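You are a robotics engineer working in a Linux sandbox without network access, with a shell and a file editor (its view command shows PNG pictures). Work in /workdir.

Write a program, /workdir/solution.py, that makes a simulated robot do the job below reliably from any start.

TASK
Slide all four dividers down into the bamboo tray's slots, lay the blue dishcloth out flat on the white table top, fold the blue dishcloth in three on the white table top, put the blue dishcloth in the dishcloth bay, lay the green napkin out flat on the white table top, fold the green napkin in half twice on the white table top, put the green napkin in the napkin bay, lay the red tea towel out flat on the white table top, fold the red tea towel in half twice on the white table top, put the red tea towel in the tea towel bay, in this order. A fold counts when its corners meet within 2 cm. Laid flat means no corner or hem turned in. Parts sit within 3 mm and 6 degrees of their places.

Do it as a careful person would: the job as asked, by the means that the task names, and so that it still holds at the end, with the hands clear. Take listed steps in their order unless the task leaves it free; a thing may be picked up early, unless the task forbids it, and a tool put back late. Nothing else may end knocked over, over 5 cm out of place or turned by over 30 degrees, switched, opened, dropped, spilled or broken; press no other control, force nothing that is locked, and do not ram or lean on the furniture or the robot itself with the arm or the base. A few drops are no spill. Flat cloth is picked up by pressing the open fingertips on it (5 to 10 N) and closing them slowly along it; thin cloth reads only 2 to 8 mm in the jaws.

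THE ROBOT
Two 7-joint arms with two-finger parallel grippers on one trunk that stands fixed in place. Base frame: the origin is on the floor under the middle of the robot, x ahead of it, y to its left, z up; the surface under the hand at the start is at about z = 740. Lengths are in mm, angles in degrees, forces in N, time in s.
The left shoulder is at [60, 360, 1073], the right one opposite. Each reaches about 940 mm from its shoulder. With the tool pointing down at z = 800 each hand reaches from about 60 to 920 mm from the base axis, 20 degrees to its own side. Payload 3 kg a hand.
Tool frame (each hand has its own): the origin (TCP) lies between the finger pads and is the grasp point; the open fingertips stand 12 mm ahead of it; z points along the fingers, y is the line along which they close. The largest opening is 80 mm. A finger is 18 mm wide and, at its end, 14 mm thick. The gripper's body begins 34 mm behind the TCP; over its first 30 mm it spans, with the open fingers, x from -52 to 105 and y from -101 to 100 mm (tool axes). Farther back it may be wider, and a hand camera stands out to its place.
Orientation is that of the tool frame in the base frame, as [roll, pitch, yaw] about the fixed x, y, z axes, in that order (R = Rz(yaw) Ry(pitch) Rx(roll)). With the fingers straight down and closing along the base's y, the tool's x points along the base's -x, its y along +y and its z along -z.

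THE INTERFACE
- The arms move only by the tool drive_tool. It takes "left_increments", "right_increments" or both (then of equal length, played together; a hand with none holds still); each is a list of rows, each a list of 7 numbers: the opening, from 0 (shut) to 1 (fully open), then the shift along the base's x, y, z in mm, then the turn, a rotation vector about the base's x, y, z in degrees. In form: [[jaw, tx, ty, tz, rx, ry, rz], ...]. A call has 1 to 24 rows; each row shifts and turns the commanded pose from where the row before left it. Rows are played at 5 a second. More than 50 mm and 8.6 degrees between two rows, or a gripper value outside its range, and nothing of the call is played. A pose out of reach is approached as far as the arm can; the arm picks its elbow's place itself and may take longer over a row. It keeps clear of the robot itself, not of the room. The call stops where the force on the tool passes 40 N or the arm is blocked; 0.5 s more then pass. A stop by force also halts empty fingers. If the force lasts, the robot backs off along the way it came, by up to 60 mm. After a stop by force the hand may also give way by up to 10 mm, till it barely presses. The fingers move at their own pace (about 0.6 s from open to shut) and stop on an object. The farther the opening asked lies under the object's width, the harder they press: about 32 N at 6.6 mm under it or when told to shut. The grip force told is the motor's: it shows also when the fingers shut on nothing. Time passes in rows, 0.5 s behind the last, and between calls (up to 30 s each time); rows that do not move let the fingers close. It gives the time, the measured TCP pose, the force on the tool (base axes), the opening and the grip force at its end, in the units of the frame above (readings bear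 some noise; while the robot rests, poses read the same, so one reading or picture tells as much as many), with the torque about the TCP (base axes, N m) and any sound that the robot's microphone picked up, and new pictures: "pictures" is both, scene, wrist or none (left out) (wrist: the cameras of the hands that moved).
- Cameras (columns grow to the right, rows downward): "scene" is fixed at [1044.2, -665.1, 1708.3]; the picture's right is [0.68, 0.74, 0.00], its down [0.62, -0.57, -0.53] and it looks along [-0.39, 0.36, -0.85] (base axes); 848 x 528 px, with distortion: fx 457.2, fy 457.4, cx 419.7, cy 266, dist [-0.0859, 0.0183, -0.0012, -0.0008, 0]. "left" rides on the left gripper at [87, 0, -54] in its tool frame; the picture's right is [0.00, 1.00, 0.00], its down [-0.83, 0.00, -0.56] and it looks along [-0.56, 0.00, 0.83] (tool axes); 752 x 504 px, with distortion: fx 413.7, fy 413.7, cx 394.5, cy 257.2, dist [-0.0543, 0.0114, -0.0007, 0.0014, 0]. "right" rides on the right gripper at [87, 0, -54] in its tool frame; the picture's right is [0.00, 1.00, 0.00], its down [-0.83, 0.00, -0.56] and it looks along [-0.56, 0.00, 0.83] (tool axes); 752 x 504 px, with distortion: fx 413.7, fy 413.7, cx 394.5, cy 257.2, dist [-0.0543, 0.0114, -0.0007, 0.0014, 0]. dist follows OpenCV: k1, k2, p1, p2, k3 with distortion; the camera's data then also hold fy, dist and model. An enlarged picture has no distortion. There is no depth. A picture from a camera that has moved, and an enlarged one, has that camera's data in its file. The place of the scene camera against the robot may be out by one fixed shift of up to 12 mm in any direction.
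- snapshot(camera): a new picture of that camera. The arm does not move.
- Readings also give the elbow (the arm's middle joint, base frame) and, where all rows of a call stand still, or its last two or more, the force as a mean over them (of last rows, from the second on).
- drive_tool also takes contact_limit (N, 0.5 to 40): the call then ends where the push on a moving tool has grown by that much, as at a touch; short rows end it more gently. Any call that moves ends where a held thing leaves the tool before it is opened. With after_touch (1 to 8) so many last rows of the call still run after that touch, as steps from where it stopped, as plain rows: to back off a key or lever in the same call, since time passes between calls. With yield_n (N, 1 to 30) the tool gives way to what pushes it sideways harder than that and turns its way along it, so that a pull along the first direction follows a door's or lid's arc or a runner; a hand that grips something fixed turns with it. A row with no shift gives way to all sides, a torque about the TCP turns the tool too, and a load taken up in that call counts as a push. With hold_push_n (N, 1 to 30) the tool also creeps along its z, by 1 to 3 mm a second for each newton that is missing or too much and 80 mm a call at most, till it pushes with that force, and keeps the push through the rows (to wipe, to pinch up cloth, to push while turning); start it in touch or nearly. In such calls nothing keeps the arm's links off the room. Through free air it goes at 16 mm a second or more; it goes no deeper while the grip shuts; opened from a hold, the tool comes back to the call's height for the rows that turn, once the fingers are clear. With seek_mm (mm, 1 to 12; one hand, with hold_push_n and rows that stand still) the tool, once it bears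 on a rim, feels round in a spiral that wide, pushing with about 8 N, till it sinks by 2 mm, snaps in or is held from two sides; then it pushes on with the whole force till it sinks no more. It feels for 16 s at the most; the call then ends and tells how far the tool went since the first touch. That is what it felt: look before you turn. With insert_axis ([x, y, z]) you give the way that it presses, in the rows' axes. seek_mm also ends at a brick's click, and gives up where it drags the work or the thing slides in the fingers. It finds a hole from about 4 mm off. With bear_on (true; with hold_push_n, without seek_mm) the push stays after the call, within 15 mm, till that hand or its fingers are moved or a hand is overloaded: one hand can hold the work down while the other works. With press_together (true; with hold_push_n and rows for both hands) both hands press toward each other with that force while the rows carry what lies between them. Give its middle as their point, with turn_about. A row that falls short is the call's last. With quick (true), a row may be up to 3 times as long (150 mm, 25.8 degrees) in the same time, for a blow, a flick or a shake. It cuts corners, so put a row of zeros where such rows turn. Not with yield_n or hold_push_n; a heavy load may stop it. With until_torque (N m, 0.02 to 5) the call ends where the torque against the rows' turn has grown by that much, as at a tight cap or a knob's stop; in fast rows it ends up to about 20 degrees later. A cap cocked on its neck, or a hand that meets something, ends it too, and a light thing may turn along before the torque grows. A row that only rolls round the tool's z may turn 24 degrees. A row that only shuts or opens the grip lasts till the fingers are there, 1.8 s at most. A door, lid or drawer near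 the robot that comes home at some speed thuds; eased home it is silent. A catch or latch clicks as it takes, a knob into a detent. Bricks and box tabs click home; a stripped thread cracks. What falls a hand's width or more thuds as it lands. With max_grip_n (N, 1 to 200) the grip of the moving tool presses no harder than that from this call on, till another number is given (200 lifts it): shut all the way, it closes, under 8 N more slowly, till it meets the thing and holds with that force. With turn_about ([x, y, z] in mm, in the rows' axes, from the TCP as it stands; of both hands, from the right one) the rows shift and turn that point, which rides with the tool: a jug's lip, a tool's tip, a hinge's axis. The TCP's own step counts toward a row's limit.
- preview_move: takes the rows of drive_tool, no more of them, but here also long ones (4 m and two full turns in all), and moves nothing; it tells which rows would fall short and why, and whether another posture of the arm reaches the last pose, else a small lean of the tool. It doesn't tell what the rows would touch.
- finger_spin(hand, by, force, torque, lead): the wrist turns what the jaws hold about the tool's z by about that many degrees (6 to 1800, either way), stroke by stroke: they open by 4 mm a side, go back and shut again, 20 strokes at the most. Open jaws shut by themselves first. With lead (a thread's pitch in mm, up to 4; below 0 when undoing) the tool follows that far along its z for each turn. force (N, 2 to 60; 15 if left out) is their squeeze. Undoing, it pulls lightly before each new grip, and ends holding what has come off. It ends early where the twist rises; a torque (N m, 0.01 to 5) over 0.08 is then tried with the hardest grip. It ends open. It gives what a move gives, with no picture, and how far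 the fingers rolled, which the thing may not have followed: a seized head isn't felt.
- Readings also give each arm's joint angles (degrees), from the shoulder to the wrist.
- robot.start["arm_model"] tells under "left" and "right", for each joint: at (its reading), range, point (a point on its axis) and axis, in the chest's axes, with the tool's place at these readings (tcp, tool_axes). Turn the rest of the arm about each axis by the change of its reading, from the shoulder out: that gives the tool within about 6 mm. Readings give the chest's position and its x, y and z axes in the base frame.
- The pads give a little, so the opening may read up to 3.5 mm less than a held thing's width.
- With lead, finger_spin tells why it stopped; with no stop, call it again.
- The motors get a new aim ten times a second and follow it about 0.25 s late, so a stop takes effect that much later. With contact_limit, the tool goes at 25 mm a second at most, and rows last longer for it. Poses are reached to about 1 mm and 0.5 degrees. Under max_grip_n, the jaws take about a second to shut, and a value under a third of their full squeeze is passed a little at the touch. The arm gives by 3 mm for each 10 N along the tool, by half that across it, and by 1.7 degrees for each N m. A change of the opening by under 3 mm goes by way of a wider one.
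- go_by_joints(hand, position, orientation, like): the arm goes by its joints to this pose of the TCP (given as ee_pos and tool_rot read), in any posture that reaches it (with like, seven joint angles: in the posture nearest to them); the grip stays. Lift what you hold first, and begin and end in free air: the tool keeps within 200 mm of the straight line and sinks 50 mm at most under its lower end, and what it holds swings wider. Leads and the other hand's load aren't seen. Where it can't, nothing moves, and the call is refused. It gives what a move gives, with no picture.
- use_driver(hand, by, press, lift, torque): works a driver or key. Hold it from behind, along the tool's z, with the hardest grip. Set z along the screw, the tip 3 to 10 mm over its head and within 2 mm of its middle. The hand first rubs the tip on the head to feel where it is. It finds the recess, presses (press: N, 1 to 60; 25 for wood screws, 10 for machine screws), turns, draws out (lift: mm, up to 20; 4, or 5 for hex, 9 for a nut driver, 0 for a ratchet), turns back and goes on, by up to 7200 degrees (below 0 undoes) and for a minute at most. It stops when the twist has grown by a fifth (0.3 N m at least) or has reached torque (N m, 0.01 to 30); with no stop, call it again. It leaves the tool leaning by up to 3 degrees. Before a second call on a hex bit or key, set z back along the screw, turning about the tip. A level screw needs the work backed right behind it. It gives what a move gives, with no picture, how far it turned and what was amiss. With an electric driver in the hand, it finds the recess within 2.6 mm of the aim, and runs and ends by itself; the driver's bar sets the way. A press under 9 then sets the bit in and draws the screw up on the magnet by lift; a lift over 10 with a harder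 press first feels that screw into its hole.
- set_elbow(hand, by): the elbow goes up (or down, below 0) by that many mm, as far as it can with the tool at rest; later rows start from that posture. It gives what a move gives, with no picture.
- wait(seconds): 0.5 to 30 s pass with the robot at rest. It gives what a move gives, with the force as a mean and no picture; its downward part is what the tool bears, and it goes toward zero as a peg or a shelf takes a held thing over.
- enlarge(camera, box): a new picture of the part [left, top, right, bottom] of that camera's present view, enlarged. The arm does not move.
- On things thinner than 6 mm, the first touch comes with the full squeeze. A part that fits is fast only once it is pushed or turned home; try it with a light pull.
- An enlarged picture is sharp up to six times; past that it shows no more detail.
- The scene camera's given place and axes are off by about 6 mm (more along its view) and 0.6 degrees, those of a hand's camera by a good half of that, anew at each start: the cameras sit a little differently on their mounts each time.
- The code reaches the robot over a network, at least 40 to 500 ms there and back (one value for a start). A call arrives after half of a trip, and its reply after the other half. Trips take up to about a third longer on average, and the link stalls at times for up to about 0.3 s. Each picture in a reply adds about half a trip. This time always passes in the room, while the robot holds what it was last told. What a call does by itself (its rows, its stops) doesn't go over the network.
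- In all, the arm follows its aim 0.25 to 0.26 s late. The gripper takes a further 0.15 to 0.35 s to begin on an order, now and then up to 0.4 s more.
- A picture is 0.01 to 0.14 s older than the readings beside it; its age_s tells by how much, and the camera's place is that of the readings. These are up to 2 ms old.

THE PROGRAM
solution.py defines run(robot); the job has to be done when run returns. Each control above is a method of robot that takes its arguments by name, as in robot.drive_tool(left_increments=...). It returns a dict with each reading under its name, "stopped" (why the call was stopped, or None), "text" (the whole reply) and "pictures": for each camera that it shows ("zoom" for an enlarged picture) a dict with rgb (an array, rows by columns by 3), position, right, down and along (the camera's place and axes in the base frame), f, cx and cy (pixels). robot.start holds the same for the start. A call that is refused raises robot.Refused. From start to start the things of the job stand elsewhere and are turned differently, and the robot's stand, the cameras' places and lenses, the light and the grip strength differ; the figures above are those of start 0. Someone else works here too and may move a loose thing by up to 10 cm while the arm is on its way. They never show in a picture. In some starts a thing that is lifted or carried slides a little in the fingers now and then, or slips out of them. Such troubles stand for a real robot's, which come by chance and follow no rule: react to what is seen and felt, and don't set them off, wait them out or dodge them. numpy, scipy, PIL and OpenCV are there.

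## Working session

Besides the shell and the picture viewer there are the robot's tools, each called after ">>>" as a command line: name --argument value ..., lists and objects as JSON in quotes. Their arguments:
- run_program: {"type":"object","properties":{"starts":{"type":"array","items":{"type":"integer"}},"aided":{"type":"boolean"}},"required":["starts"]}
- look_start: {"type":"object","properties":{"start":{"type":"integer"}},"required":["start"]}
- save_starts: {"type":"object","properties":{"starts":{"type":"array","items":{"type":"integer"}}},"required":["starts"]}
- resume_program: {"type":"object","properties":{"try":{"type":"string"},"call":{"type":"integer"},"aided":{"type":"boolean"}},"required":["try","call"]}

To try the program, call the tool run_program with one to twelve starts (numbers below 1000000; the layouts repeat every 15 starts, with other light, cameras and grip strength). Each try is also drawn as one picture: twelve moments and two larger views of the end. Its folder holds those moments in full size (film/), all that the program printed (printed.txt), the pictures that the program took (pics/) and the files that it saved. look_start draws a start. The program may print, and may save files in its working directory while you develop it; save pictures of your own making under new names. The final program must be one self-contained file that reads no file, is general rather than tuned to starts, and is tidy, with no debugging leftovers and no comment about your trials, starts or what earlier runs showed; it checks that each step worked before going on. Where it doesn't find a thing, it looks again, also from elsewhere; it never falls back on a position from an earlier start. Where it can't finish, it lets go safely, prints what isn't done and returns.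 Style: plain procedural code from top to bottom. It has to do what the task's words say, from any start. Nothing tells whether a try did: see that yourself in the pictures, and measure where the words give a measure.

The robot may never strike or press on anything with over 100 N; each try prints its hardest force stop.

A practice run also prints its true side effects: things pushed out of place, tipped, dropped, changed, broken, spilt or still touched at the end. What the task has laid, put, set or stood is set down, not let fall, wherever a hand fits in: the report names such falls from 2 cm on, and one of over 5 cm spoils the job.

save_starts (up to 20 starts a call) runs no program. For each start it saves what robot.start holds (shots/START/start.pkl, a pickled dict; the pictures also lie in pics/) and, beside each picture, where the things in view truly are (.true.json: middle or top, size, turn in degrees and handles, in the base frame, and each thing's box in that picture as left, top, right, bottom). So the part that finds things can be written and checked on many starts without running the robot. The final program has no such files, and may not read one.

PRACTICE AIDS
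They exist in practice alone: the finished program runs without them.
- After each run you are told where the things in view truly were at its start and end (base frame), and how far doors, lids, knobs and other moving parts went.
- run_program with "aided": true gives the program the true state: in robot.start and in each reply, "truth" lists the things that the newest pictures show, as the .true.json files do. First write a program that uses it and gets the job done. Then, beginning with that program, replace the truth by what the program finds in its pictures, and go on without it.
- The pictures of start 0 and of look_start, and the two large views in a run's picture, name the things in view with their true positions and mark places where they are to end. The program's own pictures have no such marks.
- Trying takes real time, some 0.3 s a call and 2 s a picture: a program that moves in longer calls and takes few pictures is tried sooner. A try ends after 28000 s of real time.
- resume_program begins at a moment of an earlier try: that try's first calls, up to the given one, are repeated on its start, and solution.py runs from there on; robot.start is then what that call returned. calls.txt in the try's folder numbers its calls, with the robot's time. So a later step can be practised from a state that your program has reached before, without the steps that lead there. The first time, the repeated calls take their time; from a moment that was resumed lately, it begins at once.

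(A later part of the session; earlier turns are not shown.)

```bash
cd /workdir && cat src/a_motion.py src/b_camera.py src/e_outline.py
```

```text
import itertools
import math

import cv2
import numpy as np
from scipy import ndimage, optimize
from scipy.spatial.transform import Rotation

# Lengths are in mm, angles in degrees, forces in N; places are in the robot's base frame.
HANDS = ("left", "right")
DOWN = np.diag([-1.0, 1.0, -1.0])
UP = np.array([0.0, 0.0, 1.0])
SHOULDER = {"left": np.array([60.0, 360.0, 1073.0]), "right": np.array([60.0, -360.0, 1073.0])}
CAMERA_IN_TOOL = np.array([87.0, 0.0, -54.0])
CAMERA_PITCH = 34.3
FINGERTIP = 12.0
TABLE = 740.0

state = {}


# ---------------------------------------------------------------- geometry

def unit(v):
    return np.asarray(v, float) / max(np.linalg.norm(v), 1e-9)


def heading(angle):
    return np.array([math.cos(math.radians(angle)), math.sin(math.radians(angle)), 0.0])


def bearing(v):
    return math.degrees(math.atan2(v[1], v[0]))


def wrap(angle, period=360.0):
    return (angle + period / 2) % period - period / 2


def turn(axis, angle):
    return Rotation.from_rotvec(unit(axis) * angle, degrees=True).as_matrix()


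def at(p, z):
    return np.array([p[0], p[1], z], float)


def tool(yaw, lean=0.0, toward=0.0):
    """Fingers down, turned by yaw, their tips then swung by lean toward the given bearing."""
    return turn(heading(toward - 90), lean) @ turn(UP, yaw) @ DOWN


def reach_margin(hand, p, R):
    """How much farther the arm could stretch at this tool pose."""
    flange = np.asarray(p) - 207 * R[:, 2] - SHOULDER[hand]
    along = flange @ R[:, 2]
    return 700 - math.hypot(along, np.linalg.norm(flange - along * R[:, 2]) - 88)


# ---------------------------------------------------------------- motion

def position(hand):
    return np.array(state["reply"][hand + "_ee_pos"], float)


def orientation(hand):
    return Rotation.from_euler("xyz", state["reply"][hand + "_tool_rot"], degrees=True).as_matrix()


def opening(hand):
    return state["reply"][hand + "_grip_width"]


def aim(hand):
    return state["aim"][hand]


def take_reply(reply):
    """Keep the newest readings, and hold the tracked aim of each hand close to where it really is."""
    state["reply"] = reply
    for hand in HANDS:
        p, R, jaw = aim(hand)
        miss = position(hand) - p
        twist = Rotation.from_matrix(orientation(hand) @ R.T).as_rotvec()
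        gain = 1.0 if np.linalg.norm(miss) > 2.5 or np.linalg.norm(twist) > 0.02 else 0.3
        state["aim"][hand] = (p + gain * miss, Rotation.from_rotvec(gain * twist).as_matrix() @ R, jaw)
    return reply


def way(hand, p=None, R=None, jaw=None, speed=240.0, rows=1):
    """A waypoint of one hand; what is left out stays as it is. jaw is the opening in mm."""
    return {hand: (p, R, jaw), "speed": speed, "rows": rows}


def both(*ways):
    """Waypoints of different hands, to be reached together."""
    joined = {key: value for w in ways for key, value in w.items()}
    return {**joined, "speed": min(w["speed"] for w in ways), "rows": max(w["rows"] for w in ways)}


def yaw_and_swing(hand, R):
    """An orientation as a turn about the vertical, within the wrist's range, followed by a swing of the fingers."""
    quaternion = Rotation.from_matrix(R @ DOWN).as_quat()
    middle = 40.0 if hand == "right" else -40.0
    yaw = middle + wrap(2 * bearing(quaternion[[3, 2]]) - middle)
    return np.r_[yaw, Rotation.from_matrix(R @ tool(yaw).T).as_rotvec(degrees=True)]


def go(*ways, pictures=None, tries=3, **options):
    """Drive through the waypoints in as few calls as possible; a plain move that falls short is taken up again."""
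    hands = [h for h in HANDS if any(h in w for w in ways)]
    quick = any(w["speed"] > 250 for w in ways)
    now = dict(state["aim"])
    steps = []
    for w in ways:
        legs, count = {}, w["rows"]
        for h in hands:
            goal = [now[h][i] if v is None else v for i, v in enumerate(w.get(h, (None,) * 3))]
            legs[h] = [np.r_[p, yaw_and_swing(h, R), jaw] for p, R, jaw in (now[h], goal)]
            change = legs[h][1] - legs[h][0]
            count = max(count, math.ceil(np.linalg.norm(change[:3]) * 5 / w["speed"] - 1e-6),
                        math.ceil(1.1 * np.linalg.norm(change[3:7]) / (8.0 * max(1.0, w["speed"] / 250))))
        for k in range(count):
            rows = {}
            for h, (first, last) in legs.items():
                v = first + (last - first) * (k + 1) / count
                R = Rotation.from_rotvec(v[4:7], degrees=True).as_matrix() @ tool(v[3])
                spin = Rotation.from_matrix(R @ now[h][1].T).as_rotvec(degrees=True)
                rows[h] = [float(np.clip(v[7] / 80, 0, 1)), *map(float, v[:3] - now[h][0]), *map(float, spin)]
                now[h] = (v[:3], R, v[7])
            steps.append((rows, dict(now)))
    for first in range(0, len(steps), 24):
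        part = steps[first:first + 24]
        arguments = {h + "_increments": [rows[h] for rows, _ in part] for h in hands}
        if pictures and first + 24 >= len(steps):
            arguments["pictures"] = pictures
        state["aim"] = {**state["aim"], **{h: part[-1][1][h] for h in hands}}
        reply = take_reply(state["robot"].drive_tool(**arguments, **options, **({"quick": True} if quick else {})))
        if reply["stopped"]:
            break
        misses = [max(np.linalg.norm(position(h) - aims[h][0]) for h in hands) for _, aims in part]
        if misses[-1] > 15 and tries > 1 and not options:
            note("short", np.round(misses), tries)
            rest = steps[first + int(np.argmin(misses)):]
            return go(*[both(*[way(h, *aims[h]) for h in hands]) for _, aims in rest], pictures=pictures, tries=tries - 1)
    return reply


def begin(robot):
    state.update(robot=robot, reply=robot.start, aim={}, filled=[], mount={h: np.zeros(6) for h in HANDS})
    for hand in HANDS:
        shut = robot.start[hand + "_finger_force"] > 5
        state["aim"][hand] = (position(hand), orientation(hand), 0.0 if shut else min(opening(hand), 80.0))


def camera_pose(p, yaw, tilt=0.0):
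    """The tool pose that puts a hand's camera at p, looking down; tilt swings its view toward yaw."""
    R = tool(yaw, tilt - CAMERA_PITCH, yaw)
    return np.asarray(p, float) - R @ CAMERA_IN_TOOL, R


def park(hand):
    side = 1 if hand == "left" else -1
    return way(hand, [420, 470 * side, 1050], tool(0), speed=450)


def unwind(hand):
    """Bring an arm whose shoulder has wound itself round back to its plain posture; the hand has to be in free air."""
    if abs(state["reply"][hand + "_joint angles"][2]) > 60:
        note("unwind", hand, state["reply"][hand + "_joint angles"])
        try:
            take_reply(state["robot"].go_by_joints(hand=hand, position=[630, 340 if hand == "left" else -340, 1010],
                                                   orientation=[180, 0, 180], like=[0, 10, 0, 115, 0, 55, 0]))
        except state["robot"].Refused:
            pass


def viewpoint(hand, target, height, yaw, tilts=(0, 12, 24, 34)):
    """A tool pose in reach from which the camera has the target in view, as steeply as can be."""
    inward = unit(at(SHOULDER[hand] - at(target, 0), 0))
    for shift in range(0, 600, 20):
        for tilt in tilts:
            eye = at(target, TABLE + height) - heading(yaw) * height * math.tan(math.radians(tilt)) * 0.85
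            p, R = camera_pose(eye + shift * inward, yaw, tilt)
            if reach_margin(hand, p, R) > 8:
                return p, R
    return p, R


# ---------------------------------------------------------------- cameras

def project(cam, points):
    """Pixel coordinates of points of the base frame."""
    d = np.asarray(points, float) - cam["position"]
    depth = np.maximum(d @ cam["along"], 1.0)
    x, y = np.clip(d @ cam["right"] / depth, -1.4, 1.4), np.clip(d @ cam["down"] / depth, -1.4, 1.4)
    if cam.get("dist") is not None:
        k1, k2, p1, p2, k3 = cam["dist"]
        r2 = x * x + y * y
        gain = 1 + r2 * (k1 + r2 * (k2 + r2 * k3))
        x, y = (x * gain + 2 * p1 * x * y + p2 * (r2 + 2 * x * x),
                y * gain + p1 * (r2 + 2 * y * y) + 2 * p2 * x * y)
    return np.stack([cam["f"] * x + cam["cx"], cam.get("fy", cam["f"]) * y + cam["cy"]], -1)


def sample(image, pixels, outside=0):
    """Values of a picture at an array of pixel coordinates."""
    pixels = np.asarray(pixels, np.float32)
    grid = pixels.reshape(-1, pixels.shape[-2], 2)
    values = cv2.remap(image, grid, None, cv2.INTER_LINEAR, borderValue=(outside,) * 3)
    return values.reshape(pixels.shape[:-1] + image.shape[2:])


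def plane_grid(box, z, step=1.0):
    """Points of a level plane; rows run along x and columns along y."""
    xs, ys = np.meshgrid(np.arange(box[0], box[1], step), np.arange(box[2], box[3], step), indexing="ij")
    return np.stack([xs, ys, np.full_like(xs, z, dtype=float)], -1)


def remounted(cam, mount):
    """The camera shifted and turned in its own axes by three lengths and three angles."""
    axes = np.column_stack([cam["right"], cam["down"], cam["along"]])
    turned = axes @ Rotation.from_rotvec(mount[3:], degrees=True).as_matrix()
    return {**cam, "position": cam["position"] + axes @ mount[:3],
            "right": turned[:, 0], "down": turned[:, 1], "along": turned[:, 2]}


def finger_mask(cam, gap):
    """The pixels of a hand's camera that its own fingers may cover."""
    c, s = math.cos(math.radians(CAMERA_PITCH)), math.sin(math.radians(CAMERA_PITCH))
    own = {**cam, "position": CAMERA_IN_TOOL, "right": np.array([0.0, 1.0, 0.0]),
           "down": np.array([-c, 0.0, -s]), "along": np.array([-s, 0.0, c])}
    mask = np.zeros(cam["rgb"].shape[:2], np.uint8)
    for side in (-1, 1):
        corners = [(x, side * (gap / 2 + y), z) for x in (-12, 12)
                   for y, z in ((-4, 14), (17, 14), (-4, -10), (18, -3), (4, -30), (38, -30))]
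        cv2.fillConvexPoly(mask, cv2.convexHull(np.int32(project(own, corners))), 1)
    return mask > 0


def make_view(cam, valid):
    """A picture with the table's colour taken as white; valid marks the pixels that can be trusted."""
    rgb = cam["rgb"].astype(np.float32) + 4
    spread = np.log(rgb.max(2) / rgb.min(2))
    light = rgb.mean(2)
    pale = valid & (spread < 0.33) & (light > 0.6 * np.percentile(light[valid], 90)) & (rgb.max(2) < 250)
    white = np.median(rgb[pale], 0) if pale.sum() > 2000 else np.full(3, np.percentile(light, 90))
    colour = (rgb / white).astype(np.float32)
    logs = np.log(cv2.GaussianBlur(colour, (0, 0), 0.7))
    return {**cam, "colour": colour, "logs": logs, "valid": valid.astype(np.float32)}


def view_of(hand):
    """The newest picture of a hand's camera, ready for measuring."""
    cam = remounted(state["reply"]["pictures"][hand], state["mount"][hand])
    return make_view(cam, ~finger_mask(cam, opening(hand)))


def scene_view(corners):
    """A new picture of the scene camera, ready for measuring the part of the table within these corners."""
    cam = state["robot"].snapshot(camera="scene")["pictures"]["scene"]
    return make_view(cam, cv2.fillConvexPoly(np.zeros(cam["rgb"].shape[:2], np.uint8), np.int32(project(cam, corners)), 1) > 0)


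def look(hand, target, height, yaw, *others, tilts=(0, 12, 24, 34)):
    """Bring a hand's camera over the target and take a picture; others are waypoints of the other hand."""
    go(both(way(hand, *viewpoint(hand, target, height, yaw, tilts), 80, speed=450), *others), pictures="wrist")
    return view_of(hand)


def seen(view, points):
    return sample(view["valid"], project(view, points)) > 0.99


def hue_and_depth(logs):
    """The hue (0 is red, 45 orange, 90 yellow) and the depth of a colour, whatever the light on it."""
    red, yellow = logs[..., 0] - logs[..., 1], logs[..., 1] - logs[..., 2]
    return np.degrees(np.arctan2(yellow, red)), np.hypot(red, yellow)


def is_bamboo(logs):
    hue, depth = hue_and_depth(logs)
    return (hue > 47) & (hue < 80) & (depth > 0.3)


def is_walnut(logs, yellowest=44):
    hue, depth = hue_and_depth(logs)
    return (hue > 8) & (hue < yellowest) & (depth > 0.17)


def is_table(logs):
    return (np.ptp(logs, axis=-1) < 0.22) & (logs.mean(-1) > -1.1)


def table_map(views, box, z, step, test):
    """Per point of a level plane, the share of the pictures showing it in which it passes the test; nan if none does."""
    grid = plane_grid(box, z, step)
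    votes, count = 0.0, 0.0
    for view in views:
        pixels = project(view, grid)
        shown = sample(view["valid"], pixels) > 0.99
        votes, count = votes + shown * test(sample(view["logs"], pixels)), count + shown
    return np.where(count > 0, votes / np.maximum(count, 1), np.nan)


# ---------------------------------------------------------------- seeing the cloths

# For each cloth: the range of its hue, the least depth of its colour, its short and long side, the length of outline
# that gives a hem's direction, and whether it is to be folded in three rather than in half twice.
CLOTHS = {"blue dishcloth": {"hue": (-160, -100), "depth": 0.24, "sides": (250, 250), "leg": 12, "thirds": True},
          "green napkin": {"hue": (105, 165), "depth": 0.2, "sides": (250, 250), "leg": 12, "thirds": False},
          "red tea towel": {"hue": (-20, 20), "depth": 0.15, "sides": (260, 370), "leg": 24, "thirds": False}}


def colour_test(name):
    def test(logs):
        hue, depth = hue_and_depth(logs)
        low, high = CLOTHS[name]["hue"]
        return (hue > low) & (hue < high) & (depth > CLOTHS[name]["depth"]) & (logs.max(-1) > -1.7)
    return test


def outline_of(view, name, z=TABLE + 2):
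    """The cloth's outline, anticlockwise in steps of 1 mm, and for each point whether the picture is cut off there."""
    x, y = view["position"][:2]
    box = (state["edge"] - 90, 1160, max(y - 620, state["tray"][1] - 200), min(y + 620, state["tray"][1] + 1120))
    pixels = project(view, plane_grid(box, z))
    shown = sample(view["valid"], pixels) > 0.99
    mask = cv2.morphologyEx(np.uint8(colour_test(name)(sample(view["logs"], pixels)) & shown), cv2.MORPH_OPEN, np.ones((2, 2)))
    if name == "red tea towel":
        mask = cv2.morphologyEx(mask, cv2.MORPH_CLOSE, cv2.getStructuringElement(cv2.MORPH_ELLIPSE, (45, 45)))
    contours = cv2.findContours(mask, cv2.RETR_EXTERNAL, cv2.CHAIN_APPROX_NONE)[0]
    if not contours or max(map(cv2.contourArea, contours)) < 600:
        return None, None
    cells = max(contours, key=cv2.contourArea)[:, 0, ::-1]
    cut = cv2.erode(np.uint8(shown), np.ones((7, 7)), borderValue=0)[tuple(cells.T)] == 0
    points = ndimage.gaussian_filter1d(cells + [box[0] - 0.5, box[2] - 0.5], 1.0, axis=0, mode="wrap")
    run = np.r_[0, np.cumsum(np.linalg.norm(np.diff(points, axis=0), axis=1))]
    steps = np.arange(0, run[-1] + 0.5)
    outline = np.column_stack([np.interp(steps, run, points[:, 0]), np.interp(steps, run, points[:, 1]), 0 * steps + z])
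    return outline, np.interp(steps, run, cut) > 0


def area_of(outline):
    return cv2.contourArea(np.float32(outline[:, :2]))


def middle_of(outline):
    moments = cv2.moments(np.float32(outline[:, :2]))
    return np.array([moments["m10"] / moments["m00"], moments["m01"] / moments["m00"], TABLE])


def corners_of(outline, cut, span=12):
    """The outline's corners, those most like a true corner of the cloth first.

    Each has its tip, the bearing that leads from there into the cloth, its angle and its rating from 0 to 1."""
    def shifted(k):
        return np.roll(outline, -k, 0)

    ahead, behind = shifted(9) - outline, outline - shifted(-9)
    bend = np.degrees(np.arctan2(np.cross(behind, ahead)[:, 2], (ahead * behind).sum(1)))
    peaks = (bend == ndimage.maximum_filter1d(bend, 17, mode="wrap")) & (bend > 35)
    corners = []
    for i in np.flatnonzero(peaks & ~ndimage.maximum_filter1d(cut, 21, mode="wrap")):
        lines, straight = [], []
        for side in (1, -1):
            leg = outline.take(i + side * np.arange(3, 60), 0, mode="wrap")
            start, direction = leg[:span].mean(0), unit(leg[span - 3:span + 1].mean(0) - leg[:4].mean(0))
            astray = np.abs(np.cross(leg - start, direction)[:, 2]) > span / 12 + 0.12 * np.arange(len(leg))
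            lines.append((start, direction))
            straight.append(3 + np.r_[astray, True].argmax())
        (a, u), (b, v) = lines
        angle = (bearing(v) - bearing(u)) % 360
        if 10 < angle < 150:
            tip = a + u * np.cross(b - a, v)[2] / np.cross(u, v)[2]
            blunt = np.linalg.norm(outline - tip, axis=1).min() * math.sin(math.radians(angle / 2)) / 0.7
            rating = (math.exp(-((angle - 88) / (45 if angle < 88 else 25)) ** 2) * math.exp(-(max(blunt - span / 10, 0) / 1.8) ** 2)
                      * min(1, min(straight) / 28) * min(1, 0.4 + sum(straight) / 150))
            corners.append({"tip": outline[i], "inward": bearing(u) + angle / 2, "angle": angle, "rating": rating})
    return sorted(corners, key=lambda c: -c["rating"])


def covers(outline, points):
    """Whether each point lies within the outline."""
    origin = outline[:, :2].min(0) - 2
    mask = np.zeros(np.int32(np.ptp(outline[:, :2], axis=0) + 5), np.uint8)
    cv2.fillPoly(mask, [np.int32(outline[:, 1::-1] - origin[::-1] + 0.5)], 1)
    cells = np.clip(np.int32(np.asarray(points)[..., :2] - origin + 0.5), 0, np.array(mask.shape) - 1)
    return mask[cells[..., 0], cells[..., 1]] > 0


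def quadrangle_of(outline):
    """The corners (near right, far right, far left, near left) in which the outline's four sides would meet."""
    box = np.array([at(p, outline[0, 2]) for p in cv2.boxPoints(cv2.minAreaRect(np.float32(outline[:, :2])))])
    box = box[np.argsort([bearing(p - box.mean(0)) for p in box])]
    box = np.roll(box, -np.argmin(box[:, 0] + box[:, 1]), 0)
    for _ in range(2):
        sides = np.roll(box, -1, 0) - box
        lengths = np.linalg.norm(sides, axis=1)
        along = ((outline[:, None] - box) * sides).sum(2) / lengths ** 2
        nearest = np.abs(np.cross(outline[:, None] - box, sides)[..., 2] / lengths).argmin(1)
        lines = []
        for k in range(4):
            points = outline[(nearest == k) & (np.abs(along[:, k] - 0.5) < 0.44), :2]
            if len(points) < 10:
                return box
            line = cv2.fitLine(np.float32(points), cv2.DIST_HUBER, 1.5, 0.01, 0.01).ravel()
            lines.append((at(line[2:], outline[0, 2]), at(line[:2], 0)))
        crossings = [(a, u, b, v, np.cross(u, v)[2]) for (a, u), (b, v) in zip(lines[-1:] + lines[:-1], lines)]
        if min(abs(c[4]) for c in crossings) < 0.5:
            return box
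        box = np.array([a + u * np.cross(b - a, v)[2] / sine for a, u, b, v, sine in crossings])
    return box


def side_lengths(corners):
    """The lengths of the right, far, left and near side."""
    return np.linalg.norm(np.roll(corners, -1, 0) - corners, axis=1)


def departure(outline, corners):
    """How far the outline strays from the quadrangle, and the quadrangle's corners from the outline."""
    polygon = np.float32(corners[:, :2])
    astray = max(abs(cv2.pointPolygonTest(polygon, tuple(map(float, p[:2])), True)) for p in outline[::3])
    return astray, max(np.linalg.norm(outline - c, axis=1).min() for c in corners)


def seen_along(corners, direction):
    """The same corners, beginning with the side that runs most nearly along this bearing."""
    sides = np.roll(corners, -1, 0) - corners
    return np.roll(corners, -np.argmax(sides @ heading(direction) / side_lengths(corners)), 0)


def inner_points(outline):
    """Points of the table within the outline, and how far in each of them is."""
    low, high = outline.min(0) - 4, outline.max(0) + 4
    grid = plane_grid((low[0], high[0], low[1], high[1]), TABLE, 2.0)
    depths = 2 * ndimage.distance_transform_edt(covers(outline, grid))
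    return grid[depths > 0], depths[depths > 0]
```

```bash
cd /workdir && cat dev.py exp7.py exp6.py build.py mont.py tmp/sumry.py ed.py
```

```text
"""Development helpers: loads the source parts into one namespace and logs the calls."""
import glob, time, json, os, pickle
import numpy as np, cv2
def load_src(ns, parts=None):
    for f in sorted(glob.glob('/workdir/src/*.py')):
        if parts is None or os.path.basename(f)[0] in parts:
            exec(compile(open(f).read(), f, 'exec'), ns)
class Logged:
    def __init__(s, robot):
        s.r = robot; s.start = robot.start; s.Refused = robot.Refused; s.t0 = time.time(); s.n = 0; s.now = 0; s.cap = 1e9
        s.log = open('calls.log', 'w'); s.truth = robot.start.get('truth')
    def __getattr__(s, name):
        def call(**kw):
            if s.now > s.cap: raise Cap()
            r = getattr(s.r, name)(**kw); s.n += 1; s.now = r.get('time') or s.now
            if r.get('truth'): s.truth = r['truth']
            opts = {k: v for k, v in kw.items() if 'increments' not in k}
            hs = [h for h in ('left', 'right') if h + '_increments' in kw]
            nrows = len(kw[hs[0] + '_increments']) if hs else 0
            line = '%d real %.0f sim %s %s rows %d %s' % (s.n, time.time() - s.t0, r.get('time'), name, nrows, opts)
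            for h in hs:
                line += ' | %s %s %s f %s w %s' % (h[0], r[h + '_ee_pos'], r[h + '_tool_rot'], r.get(h + '_mean force', r[h + '_force']), r[h + '_grip_width']) + ' j ' + str([round(a) for a in r[h + '_joint angles']])
            if hs:
                tail = r['text'].split('chest axes')[-1].split('\n', 1)
                if len(tail) > 1: line += ' || ' + tail[1].replace('\n', ' / ')[:170]
                odd = [l for l in r['text'].split('chest axes')[0].split('\n') if l and not l.startswith(('time', 'left_', 'right_', 'chest')) and 'joints allow' not in l]
                if odd: line += ' ## ' + ' / '.join(odd)[:250]
            s.log.write(line + '\n'); s.log.flush()
            return r
        return call
def things(truth, name): return [t for t in truth if t['name'] == name]
def load(f):
    c = json.load(open(f[:-4] + '.json'))
    c = {k: (np.array(v) if isinstance(v, list) else v) for k, v in c.items()}
    c['rgb'] = cv2.imread(f)[..., ::-1].copy()
    return c
def top(ns, cam, box, z=742, step=1.0, grid=True):
    im = ns['sample'](cam['rgb'], ns['project'](cam, ns['plane_grid'](box, z, step)))[..., ::-1].copy()
    if grid:
        for x in range(int(np.ceil(box[0] / 50) * 50), int(box[1]), 50):
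            r = int((x - box[0]) / step); cv2.putText(im, str(x), (0, r + 4), 0, 0.35, (0, 0, 255), 1)
            for y in range(int(np.ceil(box[2] / 50) * 50), int(box[3]), 50):
                c = int((y - box[2]) / step); cv2.drawMarker(im, (c, r), (0, 0, 0), cv2.MARKER_CROSS, 3)
        for y in range(int(np.ceil(box[2] / 50) * 50), int(box[3]), 50):
            cv2.putText(im, str(y), (int((y - box[2]) / step) - 10, 10), 0, 0.35, (0, 0, 255), 1)
    return im
def quiet(ns):
    """Send the program's prints to notes.txt."""
    import builtins
    f = open('notes.txt', 'w'); np.set_printoptions(precision=2, suppress=True, linewidth=200)
    def p(*a):
        r = ns['state'].get('robot'); builtins.print('[%s]' % getattr(r, 'n', ''), *a, file=f, flush=True)
    ns['print'] = p; cv2.setNumThreads(1)
def draw(ns, view, outline, corners=(), marks=(), text='', half=None):
    c = (outline.min(0) + outline.max(0)) / 2; h = half or max(np.ptp(outline, axis=0).max() / 2 + 25, 130)
    box = (c[0] - h, c[0] + h, c[1] - h, c[1] + h); k = 2 * h / 460
    im = top(ns, view, box, 742, k)
    px = lambda p: (int((p[1] - box[2]) / k), int((p[0] - box[0]) / k))
    for p in outline[::3]: cv2.circle(im, px(p), 0, (0, 255, 255))
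    for q in corners:
        if q['rating'] > 0.04:
            cv2.line(im, px(q['tip']), px(q['tip'] - 10 * ns['heading'](q['inward'])), (0, 0, 0), 1)
            cv2.putText(im, '%d/%d' % (q['rating'] * 100, q['angle']), px(q['tip'] - 14 * ns['heading'](q['inward']) - [0, 10, 0]), 0, 0.45, (160, 0, 160), 1)
    for p in marks: cv2.circle(im, px(p), 8, (0, 200, 255), 2)
    cv2.putText(im, text, (30, 30), 0, 0.55, (0, 0, 0), 2)
    return im[:460, :460]
class Cap(Exception): pass
def dump_dividers(ns):
    """Practice only: get the dividers out of the work area by the true state."""
    st, go, way, tool, at = ns['state'], ns['go'], ns['way'], ns['tool'], ns['at']
    y = st['tray'][1]
    for rep in range(3):
        ns['look']('right', (640, y + 330), 480, 90)
        ds = [d for d in things(st['robot'].truth, 'tray divider') if d['centre'][1] > y + 200 and d['centre'][2] > 700]
        if not ds: break
        for d in sorted(ds, key=lambda d: d['centre'][0]):
            p = at(d['centre'], max(d['centre'][2] + 10, 754)); a = d['yaw'] % 180
            lean = next((l for l in range(0, 40, 2) if ns['reach_margin']('right', p, tool(a, l, a - 90)) > 0), 40)
            R = tool(a, lean, a - 90)
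            go(way('right', p - 70 * R[:, 2], R, 44 if d['centre'][2] > 755 else 70, speed=600), way('right', p, speed=200), way('right', jaw=0))
            go(way('right', p + [-20, 0, 100], speed=300), way('right', [560 + 10 * ds.index(d), y - 200, 880], tool(0), speed=600), way('right', jaw=70))
def bin_cloth(ns, name, to=None):
    st, go, way, at = ns['state'], ns['go'], ns['way'], ns['at']
    t = things(st['robot'].start['truth'], name)[0]; p = at(t['centre'], 760)
    h = 'left' if to is not None else 'right'
    if h == 'right' and ns['reach_margin'](h, p, ns['DOWN']) < -30:
        bin_cloth(ns, name, np.array([620., 0, 0])); p = np.array([620., 0, 760])
    yaw = ns['tool'](-90 * ns['SIDE'][h])
    go(ns['both'](ns['carry'](h, p + [0, 0, 90], yaw, jaw=70, speed=500), ns['park'](ns['OTHER'][h])), ns['carry'](h, p + [0, 0, 6], yaw, speed=150), way(h, jaw=0))
    to = np.array([560 + 170 * (name[0] == 'g'), st['tray'][1] - 255, 0]) if to is None else to
    go(ns['carry'](h, at(p, 990), yaw), ns['carry'](h, at(to, 990), yaw, speed=400), ns['carry'](h, at(to, 835), yaw), way(h, jaw=70), ns['carry'](h, at(to, 950), yaw, speed=400))
def sweep_dividers(ns):
    """Practice only: shove the dividers off the near edge, by the true state."""
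    st, go, way, tool, at = ns['state'], ns['go'], ns['way'], ns['tool'], ns['at']
    y = st['tray'][1]
    ds = [d for d in things(st['robot'].start['truth'], 'tray divider')]
    for rep in range(3):
        if not ds: break
        d = max(ds, key=lambda d: d['centre'][0]); x = d['centre'][0] + abs(np.cos(np.radians(d['yaw']))) * 60 + 30
        yy = d['centre'][1] if rep else np.mean([e['centre'][1] for e in ds])
        R = ns['reaching']('right', np.array([x, yy, 775]), tool(0))
        go(way('right', [x, yy, 850], R, 80, speed=600), way('right', [x, yy, 772], speed=300), way('right', [min(x, 780), yy, 770], tool(0), speed=240), way('right', [435, yy, 770], speed=240), way('right', [435, yy, 900], speed=600))
        ns['look']('right', (640, y + 330), 480, 90)
        ds = [d for d in things(st['robot'].truth, 'tray divider') if d['centre'][1] > y + 190 and d['centre'][2] > 700]

def resumed(ns, robot, edge=460, y=-505):
    robot = Logged(robot); ns['begin'](robot); st = ns['state']
    st.update(edge=edge, tray=np.array([752., y, 740, 0, 0, 0]), drop=5, n=0, k=0, bite=0, press=7, watch=lambda tag: None); st['way round'] = 1
    return robot
def zoom(ns, p, half=110):
    st = ns['state']; cam = st['scene']; c = ns['project'](cam, np.array(p, float))
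    r = st['robot'].enlarge(camera='scene', box=[int(max(c[0] - half, 0)), int(max(c[1] - half * 0.62, 0)), int(min(c[0] + half, 848)), int(min(c[1] + half * 0.62, 528))])
    st['z'] = st.get('z', 0) + 1
    cv2.imwrite('z%02d.png' % st['z'], r['pictures']['zoom']['rgb'][..., ::-1])
def restore(ns, folder):
    """Practice only: the calibration that an earlier try printed."""
    import re
    st = ns['state']
    for line in open('/workdir/runs/%s/notes.txt' % folder):
        groups = [np.array(g.split(), float) for g in re.findall(r'\[([-0-9. e]+)\]', line)[1:]]
        if ' calibrated ' in line:
            st['tray'] = groups[0]; st['mount']['right'] = groups[1]; st['edge'] = float(line.split()[-1])
        elif re.match(r'\[\d+\] left \d+ \[', line): st['mount']['left'] = groups[0]

def hooks(ns, to_file=True):
    """note, shot and watch for the development lines of src/."""
    import builtins
    st = ns['state']; f = open('notes.txt', 'w') if to_file else None
    np.set_printoptions(precision=1, suppress=True, linewidth=250, legacy='1.25'); cv2.setNumThreads(1)
    def tidy(a):
        if isinstance(a, (float, np.floating)): return round(float(a), 2)
        if isinstance(a, dict): return {k: tidy(v) for k, v in a.items()}
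        if isinstance(a, (list, tuple)): return [tidy(v) for v in a]
        return a
    def note(*a):
        builtins.print('[%s %.0f]' % (getattr(st.get('robot'), 'n', ''), st['reply']['time']), *map(tidy, a), file=f, flush=True)
    plain = ns['view_of']
    def view_of(hand):
        st['view'] = plain(hand); return st['view']
    def shot(tag, outline, corners=(), marks=(), fold=False):
        if outline is None: return note('shot', tag, None)
        st['n'] = st.get('n', 0) + 1; q = ns['quadrangle_of'](outline)
        note('shot', st['n'], tag, 'area', round(ns['area_of'](outline)), 'at', q.mean(0)[:2], ns['side_lengths'](q), np.array(ns['departure'](outline, q)))
        if 'view' in st:
            cv2.imwrite('%s%02d.png' % ('f' if fold else 'r', st['n']), draw(ns, st['view'], outline, corners, marks, '%s %s' % (st.get('k', ''), tag), 110 if fold and np.ptp(outline, axis=0).max() < 205 else None))
    def watch(tag, half):
        if tag not in st.get('watched', ()): return
        if 'scene' not in st: st['scene'] = st['robot'].snapshot(camera='scene')['pictures']['scene']
        hs = [h for h in ns['HANDS'] if ns['aim'](h)[2] < 5] or ns['HANDS']
        p = np.mean([ns['position'](h) for h in hs], 0); p[2] = (p[2] + 740) / 2
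        zoom(ns, p, half); note('watch', tag, st['z'], [ns['opening'](h) for h in hs])
    ns.update(note=note, print=note, view_of=view_of, shot=shot, watch=watch)

def drop_cloth(ns, name):
    """Practice only: get a cloth out of the way, wherever it is."""
    st, go, way, at = ns['state'], ns['go'], ns['way'], ns['at']
    ns['set_down_cloth']()
    for _ in range(2):
        outline, _ = ns['see_cloth'](name, ns['work_place'](650), 520)
        if outline is None: return
        h = ns['take_heap'](outline)
        if h:
            p, R, _ = ns['aim'](h); to = np.array([330., 150 * ns['SIDE'][h], 0])
            go(ns['carry'](h, at(p, 960), R), ns['carry'](h, at(to, 960), R), way(h, at(to, 820)), way(h, jaw=70), way(h, at(to, 1000)))
            return
import sys, time, os, traceback
sys.path.insert(0, '/workdir')
import dev
dev.load_src(globals()); dev.hooks(globals())
def attempt(robot, seconds, step, *args):
    robot.cap = robot.now + seconds
    try:
        return step(*args)
    except dev.Cap:
        note('CAPPED')
    except Exception:
        note(traceback.format_exc())
    finally:
        robot.cap = 1e9
def run(robot):
    robot = dev.Logged(robot); begin(robot)
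    k = state['k'] = int(os.getcwd().split('start')[-1])
    names = list(CLOTHS)
    state['watched'] = ('held', 'lifted', 'down', 'towed')
    survey(); state['home'] = state['tray'].copy()
    done = attempt(robot, 420, put_in_dividers); note('DIVIDERS', done)
    if not done: let_go(HANDS)
    attempt(robot, 100, put_tray_back); attempt(robot, 100, calibrate_left_camera)
    for n, name in enumerate(names):
        if robot.now > 1330: break
        note('CLOTH', name)
        attempt(robot, 150, clear_work_area, names[n + 1:])
        result = attempt(robot, min(430, 1500 - robot.now), put_away, name); note('RESULT', name, result)
        if result != 'in its bay' and n < 2: attempt(robot, 60, dev.drop_cloth, globals(), name)
    attempt(robot, 60, set_down_cloth); attempt(robot, 60, put_tray_back); go(both(*map(park, HANDS)))
import sys, time, os, traceback
sys.path.insert(0, '/workdir')
import dev
dev.load_src(globals()); dev.hooks(globals())
def run(robot):
    robot = dev.Logged(robot); begin(robot)
    k = state['k'] = int(os.getcwd().split('start')[-1])
    names = list(CLOTHS); n = k % 3; name = names[n]
    state['watched'] = ('taut', 'laid', 'lifted', 'down', 'towed')
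    try:
        survey(); state['home'] = state['tray'].copy()
        robot.cap = 520
        try:
            note('DIVIDERS', put_in_dividers()); put_tray_back()
        except dev.Cap:
            robot.cap = 1e9; note('DIVIDERS capped'); let_go(HANDS)
        robot.cap = 1e9
        calibrate_left_camera()
        for other in names[:n]: dev.bin_cloth(globals(), other)
        robot.cap = min(robot.now + 480, 900)
        note('CLOTH', name)
        clear_work_area(names[1:] if n < 2 else [])
        note('RESULT', put_away(name))
        put_tray_back()
    except dev.Cap:
        note('CAPPED')
    except Exception:
        note(traceback.format_exc())
"""Builds the self-contained program from src/, without the development lines."""
import glob, re, sys, ast
text = ''.join(open(f).read() for f in sorted(glob.glob('/workdir/src/*.py')))
text = ''.join(l for l in text.splitlines(True) if not re.match(r'\s*(note|shot|watch)\(', l))
tree = ast.parse(text)
names = [n.name for n in tree.body if isinstance(n, ast.FunctionDef)] + [t.id for n in tree.body if isinstance(n, ast.Assign) for t in ast.walk(n.targets[0]) if isinstance(t, ast.Name)]
print('unused:', [n for n in names if len(re.findall(r'\b%s\b' % n, text)) < 2], 'twice:', {n for n in names if names.count(n) > 1}, 'lines', text.count('\n'))
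open(sys.argv[1] if len(sys.argv) > 1 else '/workdir/final.py', 'w').write(text)
import sys, cv2, numpy as np
def mont(files, out, cols=2, w=752, label=True):
    ims=[]
    for f in files:
        im=cv2.imread(f) if isinstance(f,str) else f
        h=int(round(im.shape[0]*w/im.shape[1]))
        im=cv2.resize(im,(w,h),interpolation=cv2.INTER_AREA)
        if label and isinstance(f,str): cv2.putText(im,f.split('/')[-1][:-4],(4,14),0,0.5,(0,255,255),1)
        ims.append(im)
    H=max(i.shape[0] for i in ims)
    ims=[cv2.copyMakeBorder(i,0,H-i.shape[0],0,0,0) for i in ims]
    while len(ims)%cols: ims.append(np.zeros_like(ims[0]))
    cv2.imwrite(out,np.vstack([np.hstack(ims[k:k+cols]) for k in range(0,len(ims),cols)]))
if __name__=='__main__':
    mont(sys.argv[3:], 'tmp/m.png', int(sys.argv[1]), int(sys.argv[2]))
import sys, glob, re
for d in sorted(glob.glob('runs/%s_*'%sys.argv[1])):
    out=[]
    for l in open(d+'/notes.txt'):
        m=re.match(r'\[(\d+) (\d+)\] (.*)',l)
        if not m:
            if 'Error' in l: out.append('!!'+l.strip())
            continue
        t,s=m.group(2),m.group(3)
        if s.startswith('DIVIDERS'): out.append('DIV %s@%s'%(s.split()[1],t))
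        elif s.startswith('CLOTH'): out.append('\n   %s@%s:'%(s.split()[1],t))
        elif s.startswith('RESULT'): out.append('=> %s@%s'%(' '.join(s.split()[3:]),t))
        elif s.startswith('stretched'): out.append('S'+s.split()[2])
        elif s.startswith('covered'): out.append('c'+s.split()[1]+('' if 'True' in s else '!'))
        elif s.startswith('pinch'):
            v=re.findall(r"'(\w)\w+': \[(\d+), [\d.]+, ([-\d.]+)\]",s); out.append('('+','.join('%s%s'%(h,'' if g=='60' else g)+('x' if not 0.8<float(w)<40 else '') for h,g,w in v)+')')
        elif s.startswith('shot'):
            m=re.match(r'shot (\d+) (.*?) area',s)
            if not m: out.append('NONE'); continue
            tag=m.group(2)
            if '>' in tag: out.append('#%s[%s]'%(m.group(1),tag.split('> ')[1]))
            elif tag.startswith('draw'): out.append('#%sD%s'%(m.group(1),tag.split()[1]))
            elif tag.startswith('take'): out.append('#%sT%s'%(m.group(1),tag.split()[2]))
            elif tag.startswith('partner'): out.append('#%sP'%m.group(1))
            else: out.append('#%saside'%m.group(1))
        elif s.startswith('press_on missed'): out.append('MISS')
        elif s.startswith('short'): out.append('short')
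        elif s.startswith('crease'): out.append('crease')
    print(d.split('start')[1],' '.join(out))
import re
def sub(path, old, new):
    t=open(path).read(); assert t.count(old)==1,(path,old[:60],t.count(old)); open(path,'w').write(t.replace(old,new))
def func(path, name, new):
    t=open(path).read()
    m=re.search(r'^def %s\(.*?(?=^\n\n(?:def |# |[A-Z])|\Z)'%name,t,re.S|re.M); assert m,(name)
    open(path,'w').write(t[:m.start()]+new.strip('\n')+'\n'+t[m.end():])
```

```bash
cd /workdir && python3 tmp/sumry.py 032; grep -h "folded once >" runs/032_*/notes.txt | cut -c1-160; grep -l "folded once >" runs/032_*/notes.txt
```

```text
108 DIV True@222 
   blue@245: #1aside (l70) #2T0.45 (l) #3P (r) S333 #4P (l42) S182 #5P (l) S333 #6P (r42) S174 #7P (r) S336 #8P (l) S334 #9P (l42) S173 #10P (l) S331 #11P (r) S178 #12P (r) S335 #13P (l) S333 #14P (l) S180 #15P (l) S336 #16P (r42x) #17P => None@708 (l70) 
   green@733: #18T0.22 (l) #19P (r) S332 #20P (r42) S181 c0.32 #21P (r) S334 #22P (r) S334 #23P (l) S306 #24P (l) S186 c0.1 #25P (l42) S305 #26P (r42) S284 #27P (r) S298 #28P (l42) S295 #29P (l42) S282 #30P (r) S176 c0.28 #31P (l42) => None@1167 (l70) 
   red@1192: #32T0.21 (l) #33P (r) S322 c0.97 #34D0.62 #35D0.94 #36T0.96 (l,r) S351 c1.0 #37D0.85 #38[flat] (l42,r42) #39[folded once] (l56,r56) #40[folded] crease #41[in its bay] => towel in its bay@1442
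109 DIV True@163 
   blue@188: #1aside (l70) #2T0.48 (r) #3P (l) S333 #4P (l42) S198 c1.0 #5D0.75 #6D0.99 #7T0.99 (l,r) S186 #8P (r) S330 #9P #10T0.51 (l42,r42) S148 #11P (r) S309 #12P (l42) S313 #13P (l42) S320 #14P (l) S176 #15P (l) S334 #16P (r42) => None@653 short (r70) 
   green@683: #17T0.25 (l) #18P (r) S203 c0.0 #19P (l) S205 c0.0 #20P (l) S217 c0.2 #21P (l42) S208 c0.0 #22P (l42) S192 c0.0 #23P (l) S199 c0.0 #24P (l42) S190 c0.0 #25P (r42) S166 c0.0 #26P (r) S190 c0.02 #27P (l42) S177 c0.0 #28P (r42) S152 #29P => None@1120 (l70) 
   red@1150: #30T0.19 (l) #31P (r) S401 #32P (l) S325 c1.0 #33D0.80 #34D1.00 #35[flat] (l42,r42) #36[folded once] (l56,r56) #37[crumpled] #38T0.29 (l42x,r42) #39T0.27 (l,r) S172 #40P (l) S174 #41P #42T0.25 (l) #43P (r) S351 c0.02 => towel None@1502
110 DIV None@432 short 
   blue@459: #1aside (l70) #2T0.47 (l) #3P (r) S334 #4P (l42) S187 #5P (l) S335 #6P (l42x) #7P (l42) S176 #8P (l) S188 #9P (r) S329 #10P #11T0.57 (l42x,r42) #12P (l) S197 #13P (r) S207 c0.16 #14P (r) S280 #15P (r42x) #16P (r42x) #17P => None@923 (l70) 
   green@948: #18T0.19 (l) #19P (r) S337 #20P (l42) S179 c0.18 #21P (l) S320 #22P (r42) S238 #23P (r) S187 c1.0 #24D0.67 #25D0.95 #26T0.95 (l,r) S205 c1.0 #27D0.66 #28D0.97 #29T0.97 (l,r) S197 c1.0 #30D0.65 #31D0.94 #32T0.96 (l,r) S203 c1.0 #33D0.73 #34D0.95 #35T0.95 => None@1381 short (l70)
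111 DIV True@145 
   blue@168: #1aside (l70) #2T0.45 (l) #3P (r) S339 #4P (r42) S168 #5P (r) S326 #6P (l42) S167 #7P (l) S169 #8P (r) S321 #9P #10T0.61 (l42,r42) S170 c0.96 #11D0.63 #12T0.88 (l,r) S188 #13P (l) S333 #14P (r42) S170 #15P (r) S282 #16P (l) S288 => None@629 (l70) 
   green@654: #17T0.22 (l) #18P (r) S325 #19P (r42) S164 #20P (r) S327 #21P (l42) S212 c0.0 #22P (l42) S242 #23P (l) S179 #24P (r) S289 #25P (l) S277 #26P (l) S283 #27P (r42) S225 #28P (r) short S199 c0.62 #29P (l) S191 => None@1087 (l70) 
   red@1120: #30T0.22 (l) #31P (r) S433 #32P (l) S193 #33P (r) S407 #34P (r) S301 #35P (l) S431 #36P (r) S324 c1.0 #37D0.86 #38[flat] (l42,r42) #39[folded once] (l56,r56) #40[crumpled] #41T0.30 (l42,r42) S180 c0.0 #42P (l42) => towel None@1502
112 DIV True@156 
   blue@179: #1aside (l70) #2T0.47 (l) #3P (r) S191 c0.98 #4D0.65 #5D0.98 #6T0.99 (l,r) S185 #7P (r) S330 #8P (l42x) #9P (l42) S323 #10P (l42) S170 #11P (l) S335 #12P (r42x) #13P (r42x) #14P (r42x) #15P #16T0.53 (l42) #17P (r) S328 #18P (l42) S175 #19P => None@640 (r70) 
   green@666: #20T0.25 (l) #21P (r) S336 #22P (l42) S177 #23P (l) S336 #24P (r42) S185 c1.0 #25D0.76 #26[flat] (l42,r42) #27[folded once] (l56,r56) #28[crumpled] #29T0.29 (r42) #30P (l) S306 #31P (r42) S309 #32P (r) S173 #33P (r) S317 #34P (l42) S303 #35P => None@1101 (l70) 
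   red@1124: #36T0.23 (l) #37P (r) S428 #38P (l) S217 c1.0 #39D0.84 #40D0.94 #41[flat] (l42,r42) #42[crumpled] #43T0.50 (l42,r42x) #44P (r) S356 #45P (l) S434 #46P (r) S341 c1.0 #47D0.89 #48[flat] (l42,r42) #49[folded once] (l56,r56) #50[folded] => towel None@1500 short
113 DIV True@182 
   blue@203: #1aside (l70) #2T0.46 (r) #3P (l) S335 #4P (r42) S206 c0.94 #5D0.80 #6[flat] (l42,r42) #7[folded] (r80) #8[in its bay] => in its bay@389 
   green@389: #9T0.21 (l70) #10P #11T0.27 (l) #12P (r) S336 #13P (r42) S203 c0.9 #14D0.68 #15T0.89 (l,r) S197 c1.0 #16D0.75 #17[flat] (l42,r42) #18[crumpled] #19T0.52 (l42,r42) S186 #20P (l) S219 c0.03 #21P (r) S223 c0.0 #22P (r42) S200 c0.07 #23P (r42) S168 #24P (r) S184 #25P => None@824 (r70) 
   red@858: #26T0.20 (l) #27P (r) S369 #28P (l) S384 #29P (r) S352 c0.53 #30P (l42) S320 c0.49 #31P (l42) S318 c0.2 #32P (l) S403 #33P (l) S331 c0.01 #34P (r42) S427 #35P (r) S301 #36P (r) S435 #37P (l) S312 c1.0 #38D0.79 => towel None@1290 short
114 DIV True@153 
   blue@174: #1aside (l70) #2T0.46 (l) #3P (r) S334 #4P (l42) S182 #5P (l) S332 #6P (l42) S176 #7P (l) S336 #8P (r) S178 #9P (r) S334 #10P (l42) S174 #11P (l) S335 #12P (r42) S173 #13P (r) S334 #14P (r) S182 #15P (r) S335 #16P => None@634 (l70) 
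   green@662: #17T0.25 (l) #18P (r) S236 c0.51 #19P (r42) S226 c0.5 #20P (r) S334 #21P (r42) S185 c1.0 #22D0.72 #23[flat] (l42,r42) #24[folded once] (l56,r56) #25[folded] crease #26[crumpled] #27T0.28 (r70) #28P (l) S169 #29P (r) S169 #30P (r) S248 #31P (l) => None@1096 (l70) 
   red@1125: #32T0.20 (l) #33P (r) S313 c0.3 #34P (l42) S435 #35P (l) S325 c0.38 #36P (r) S336 c0.5 #37P (r) S343 c0.54 #38P (r) S379 #39P (r) S361 #40P (l) S434 #41P (r) S428 #42P (lx) #43P (l) => towel None@1502
115 DIV True@148 
   blue@170: #1aside (l70) #2T0.45 (l) #3P (r) S218 c1.0 #4D0.77 #5[flat] (l42x,r42) #6[crumpled] #7T0.94 (l,r) S186 #8P (l) S333 #9P (r) S169 #10P (r) S333 #11P (l42) S194 c1.0 #12D0.60 #13T0.61 (r) #14P (l) S336 #15P (r42) S179 #16P (r) S335 #17P (l) short S177 => None@630 (l70) 
   green@662: #18T0.23 (l) #19P (r) S218 c0.54 #20P (l42x) #21P (l42) S224 c0.48 #22P (l) S248 #23P (l) S233 c0.44 #24P (r42) S204 c0.82 #25T0.24 (r) #26P (l) S198 c0.04 #27P (l42) S175 #28P (l) S335 #29P (r) S184 #30P (r) S310 => None@1095 short (l70) 
   red@1124: #31T0.20 (l) #32P (r) S389 #33P (l) S351 c0.66 #34P (l) S436 #35P (l) S432 #36P (l) S192 #37P (r) S366 #38P (r) S284 #39P (l) S413 #40P (r) S416 #41P (r) S314 c1.0 #42D0.81 => towel None@1502 short
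116 DIV True@176 
   blue@198: #1aside (l70) #2T0.45 (l) #3P (r) S335 #4P (l42) S188 c1.0 #5D0.74 #6D0.95 #7T0.95 (l,r) S188 #8P (l) S334 #9P (r42x) #10P (r42x) #11P (r42) S318 #12P (r) S173 #13P (r) S335 #14P (l42x) #15P (l42) S328 #16P (l) S177 short short #17P (l) short S337 #18P #19T0.49 => None@660 short (l70) 
   green@689: #20T0.21 (l) #21P (r) S217 c1.0 #22D0.88 #23D1.02 #24T1.02 (l,r) S209 c1.0 #25D0.79 #26D1.00 #27T1.00 (l,r) S205 c1.0 #28D0.80 #29D1.01 #30T0.99 (l,r) S196 c1.0 #31D0.78 #32D1.00 #33T0.99 (l,r) S227 c1.0 #34D0.80 #35D1.00 #36T1.00 (l,r) S215 c1.0 #37D0.79 #38D1.00 #39T1.00 => None@1122 (l70) 
   red@1142: #40T0.24 (l) #41P (r) S335 c1.0 #42D0.84 #43[flat] (l42,r42) #44[folded once] (l56,r56) #45[crumpled] #46T0.35 (l42) #47P (r) S431 #48P (l) S225 c1.0 #49D0.74 #50T0.74 (l) #51P (r) S437 #52P (l) S433 #53P (l) S210 => towel None@1505 short
117 DIV True@202 
   blue@226: #1aside (l70) #2T0.48 (r) #3P (l) S334 #4P (r42x) #5P (r42) S175 #6P (r) S334 #7P (l42) S179 #8P (l) S333 #9P (r) S175 #10P (r) S330 #11P (l42x) #12P (l42) S300 #13P (l) S170 #14P (l) S333 #15P (r42x) #16P (r42x) => None@685 (r70) 
   green@708: #17T0.21 (l70) #18P #19T0.20 (l) #20P (r) S273 #21P (l) S173 #22P (l) S332 #23P (r42) S178 #24P (r) S334 #25P (l) S175 #26P (l) S335 #27P (r42) S168 #28P (r) S335 #29P (l42) S315 #30P => None@1145 (r70) 
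   red@1174: #31T0.19 (l) #32P (r) S434 #33P (l) S321 c1.0 #34D0.83 #35[flat] (l42,r42) #36[crumpled] #37T0.51 (l42x,r42) #38P (l) S310 c0.25 #39P (r42) S344 c0.48 #40P (r) S334 c0.22 #41P (r42) S339 c0.31 #42P => towel None@1503
118 DIV True@130 
   blue@151: #1aside (l70) #2T0.45 (l) #3P (r) S335 #4P (l42) S186 #5P (l) S177 #6P (r) S324 #7P (l42) S192 c1.0 #8D0.72 #9[flat] (l42,r42) #10[folded] (r80) #11[in its bay] => in its bay@431 
   green@431: #12T0.26 (l) #13P (r) S336 #14P (l42) S177 #15P (l) S335 #16P (r42) S321 #17P (r42) S321 #18P (r) S177 #19P (r) S334 #20P (l42) S191 c0.97 #21T0.55 (r) #22P (l) S332 #23P (l42x) #24P (l42x) #25P (l42) S176 c0.9 #26T0.52 (r) => None@870 (l70) 
   red@897: #27T0.23 (l) #28P (r) S433 #29P (r) S218 c1.0 #30D0.84 #31D1.02 #32[flat] (l42,r42) #33[folded once] (l56,r56) #34[crumpled] #35T0.34 (l42,r42) S179 c0.12 #36P (r42) S342 #37P (l) S434 #38P (r) S326 c1.0 #39D0.83 #40[flat] (l42,r42) #41[folded once] (l56,r56) #42[crumpled] #43T0.28 (l42,r42x) #44P (r) S334 => towel None@1327 short
119 DIV True@236 
   blue@261: #1aside (l70) #2T0.45 (l) #3P (r) S333 #4P (r42) S167 #5P (r) S333 #6P (l42) S173 #7P (l) S211 c0.0 #8P (l) S203 c0.0 #9P (l42) S197 c0.0 #10P (l42) S195 c0.0 #11P #12T0.29 (l) #13P (r) S331 #14P (l42) S171 #15P (l) S334 => None@724 short (l70) 
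   green@758: #16T0.15 (l) #17P (r) S193 c0.17 #18P (l42) S189 c0.07 #19P (l) S206 c0.0 #20P (l42) S248 #21P (l) S215 c0.37 #22P (r) S234 c0.1 #23P (r42) S187 c1.0 #24D0.66 #25D0.94 #26T0.96 (l,r) S187 #27P (r) S329 #28P => None@1190 (l70) 
   red@1221: #29T0.14 (l) #30P (r) S365 #31P (l) S359 c0.58 #32P (l) S349 c0.38 #33P (l42) S355 #34P (l) S333 c0.08 #35P (r) S335 c0.03 #36P => towel None@1503
[571 1398] shot 40 folded once > folded area 25180 at [654.5  51. ] [192.9 124.4 186.9 143.9] [6.5 9.7]
[498 1345] shot 37 folded once > crumpled area 27954 at [653.9  51.3] [199.2 126.  194.5 167.2] [18.9 24.9]
[526 1441] shot 40 folded once > crumpled area 28779 at [641.7  57. ] [188.4 131.8 212.8 162.4] [18.  30.6]
[357 907] shot 28 folded once > crumpled area 18182 at [679.7  -6.3] [150.7 139.6 121.8 136. ] [18.  15.2]
[574 1489] shot 50 folded once > folded area 24711 at [650.    1.1] [191.3 127.8 182.2 139.9] [ 7.4 11.2]
[356 921] shot 25 folded once > folded area 16839 at [680.2  46. ] [128.7 123.1 133.6 137.6] [10.2 10.5]
[525 1286] shot 45 folded once > crumpled area 34227 at [648.9  71.3] [182.8 117.7 245.6 235.5] [24.7 19.5]
[432 1082] shot 34 folded once > crumpled area 32869 at [645.4  46.9] [201.6 141.1 203.2 219.5] [37.8 47.8]
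[512 1276] shot 42 folded once > crumpled area 27602 at [641.3  53.7] [208.4 131.2 194.2 152.3] [18.5 26.2]
runs/032_start108/notes.txt
runs/032_start109/notes.txt
runs/032_start111/notes.txt
runs/032_start112/notes.txt
runs/032_start114/notes.txt
runs/032_start116/notes.txt
runs/032_start118/notes.txt
```

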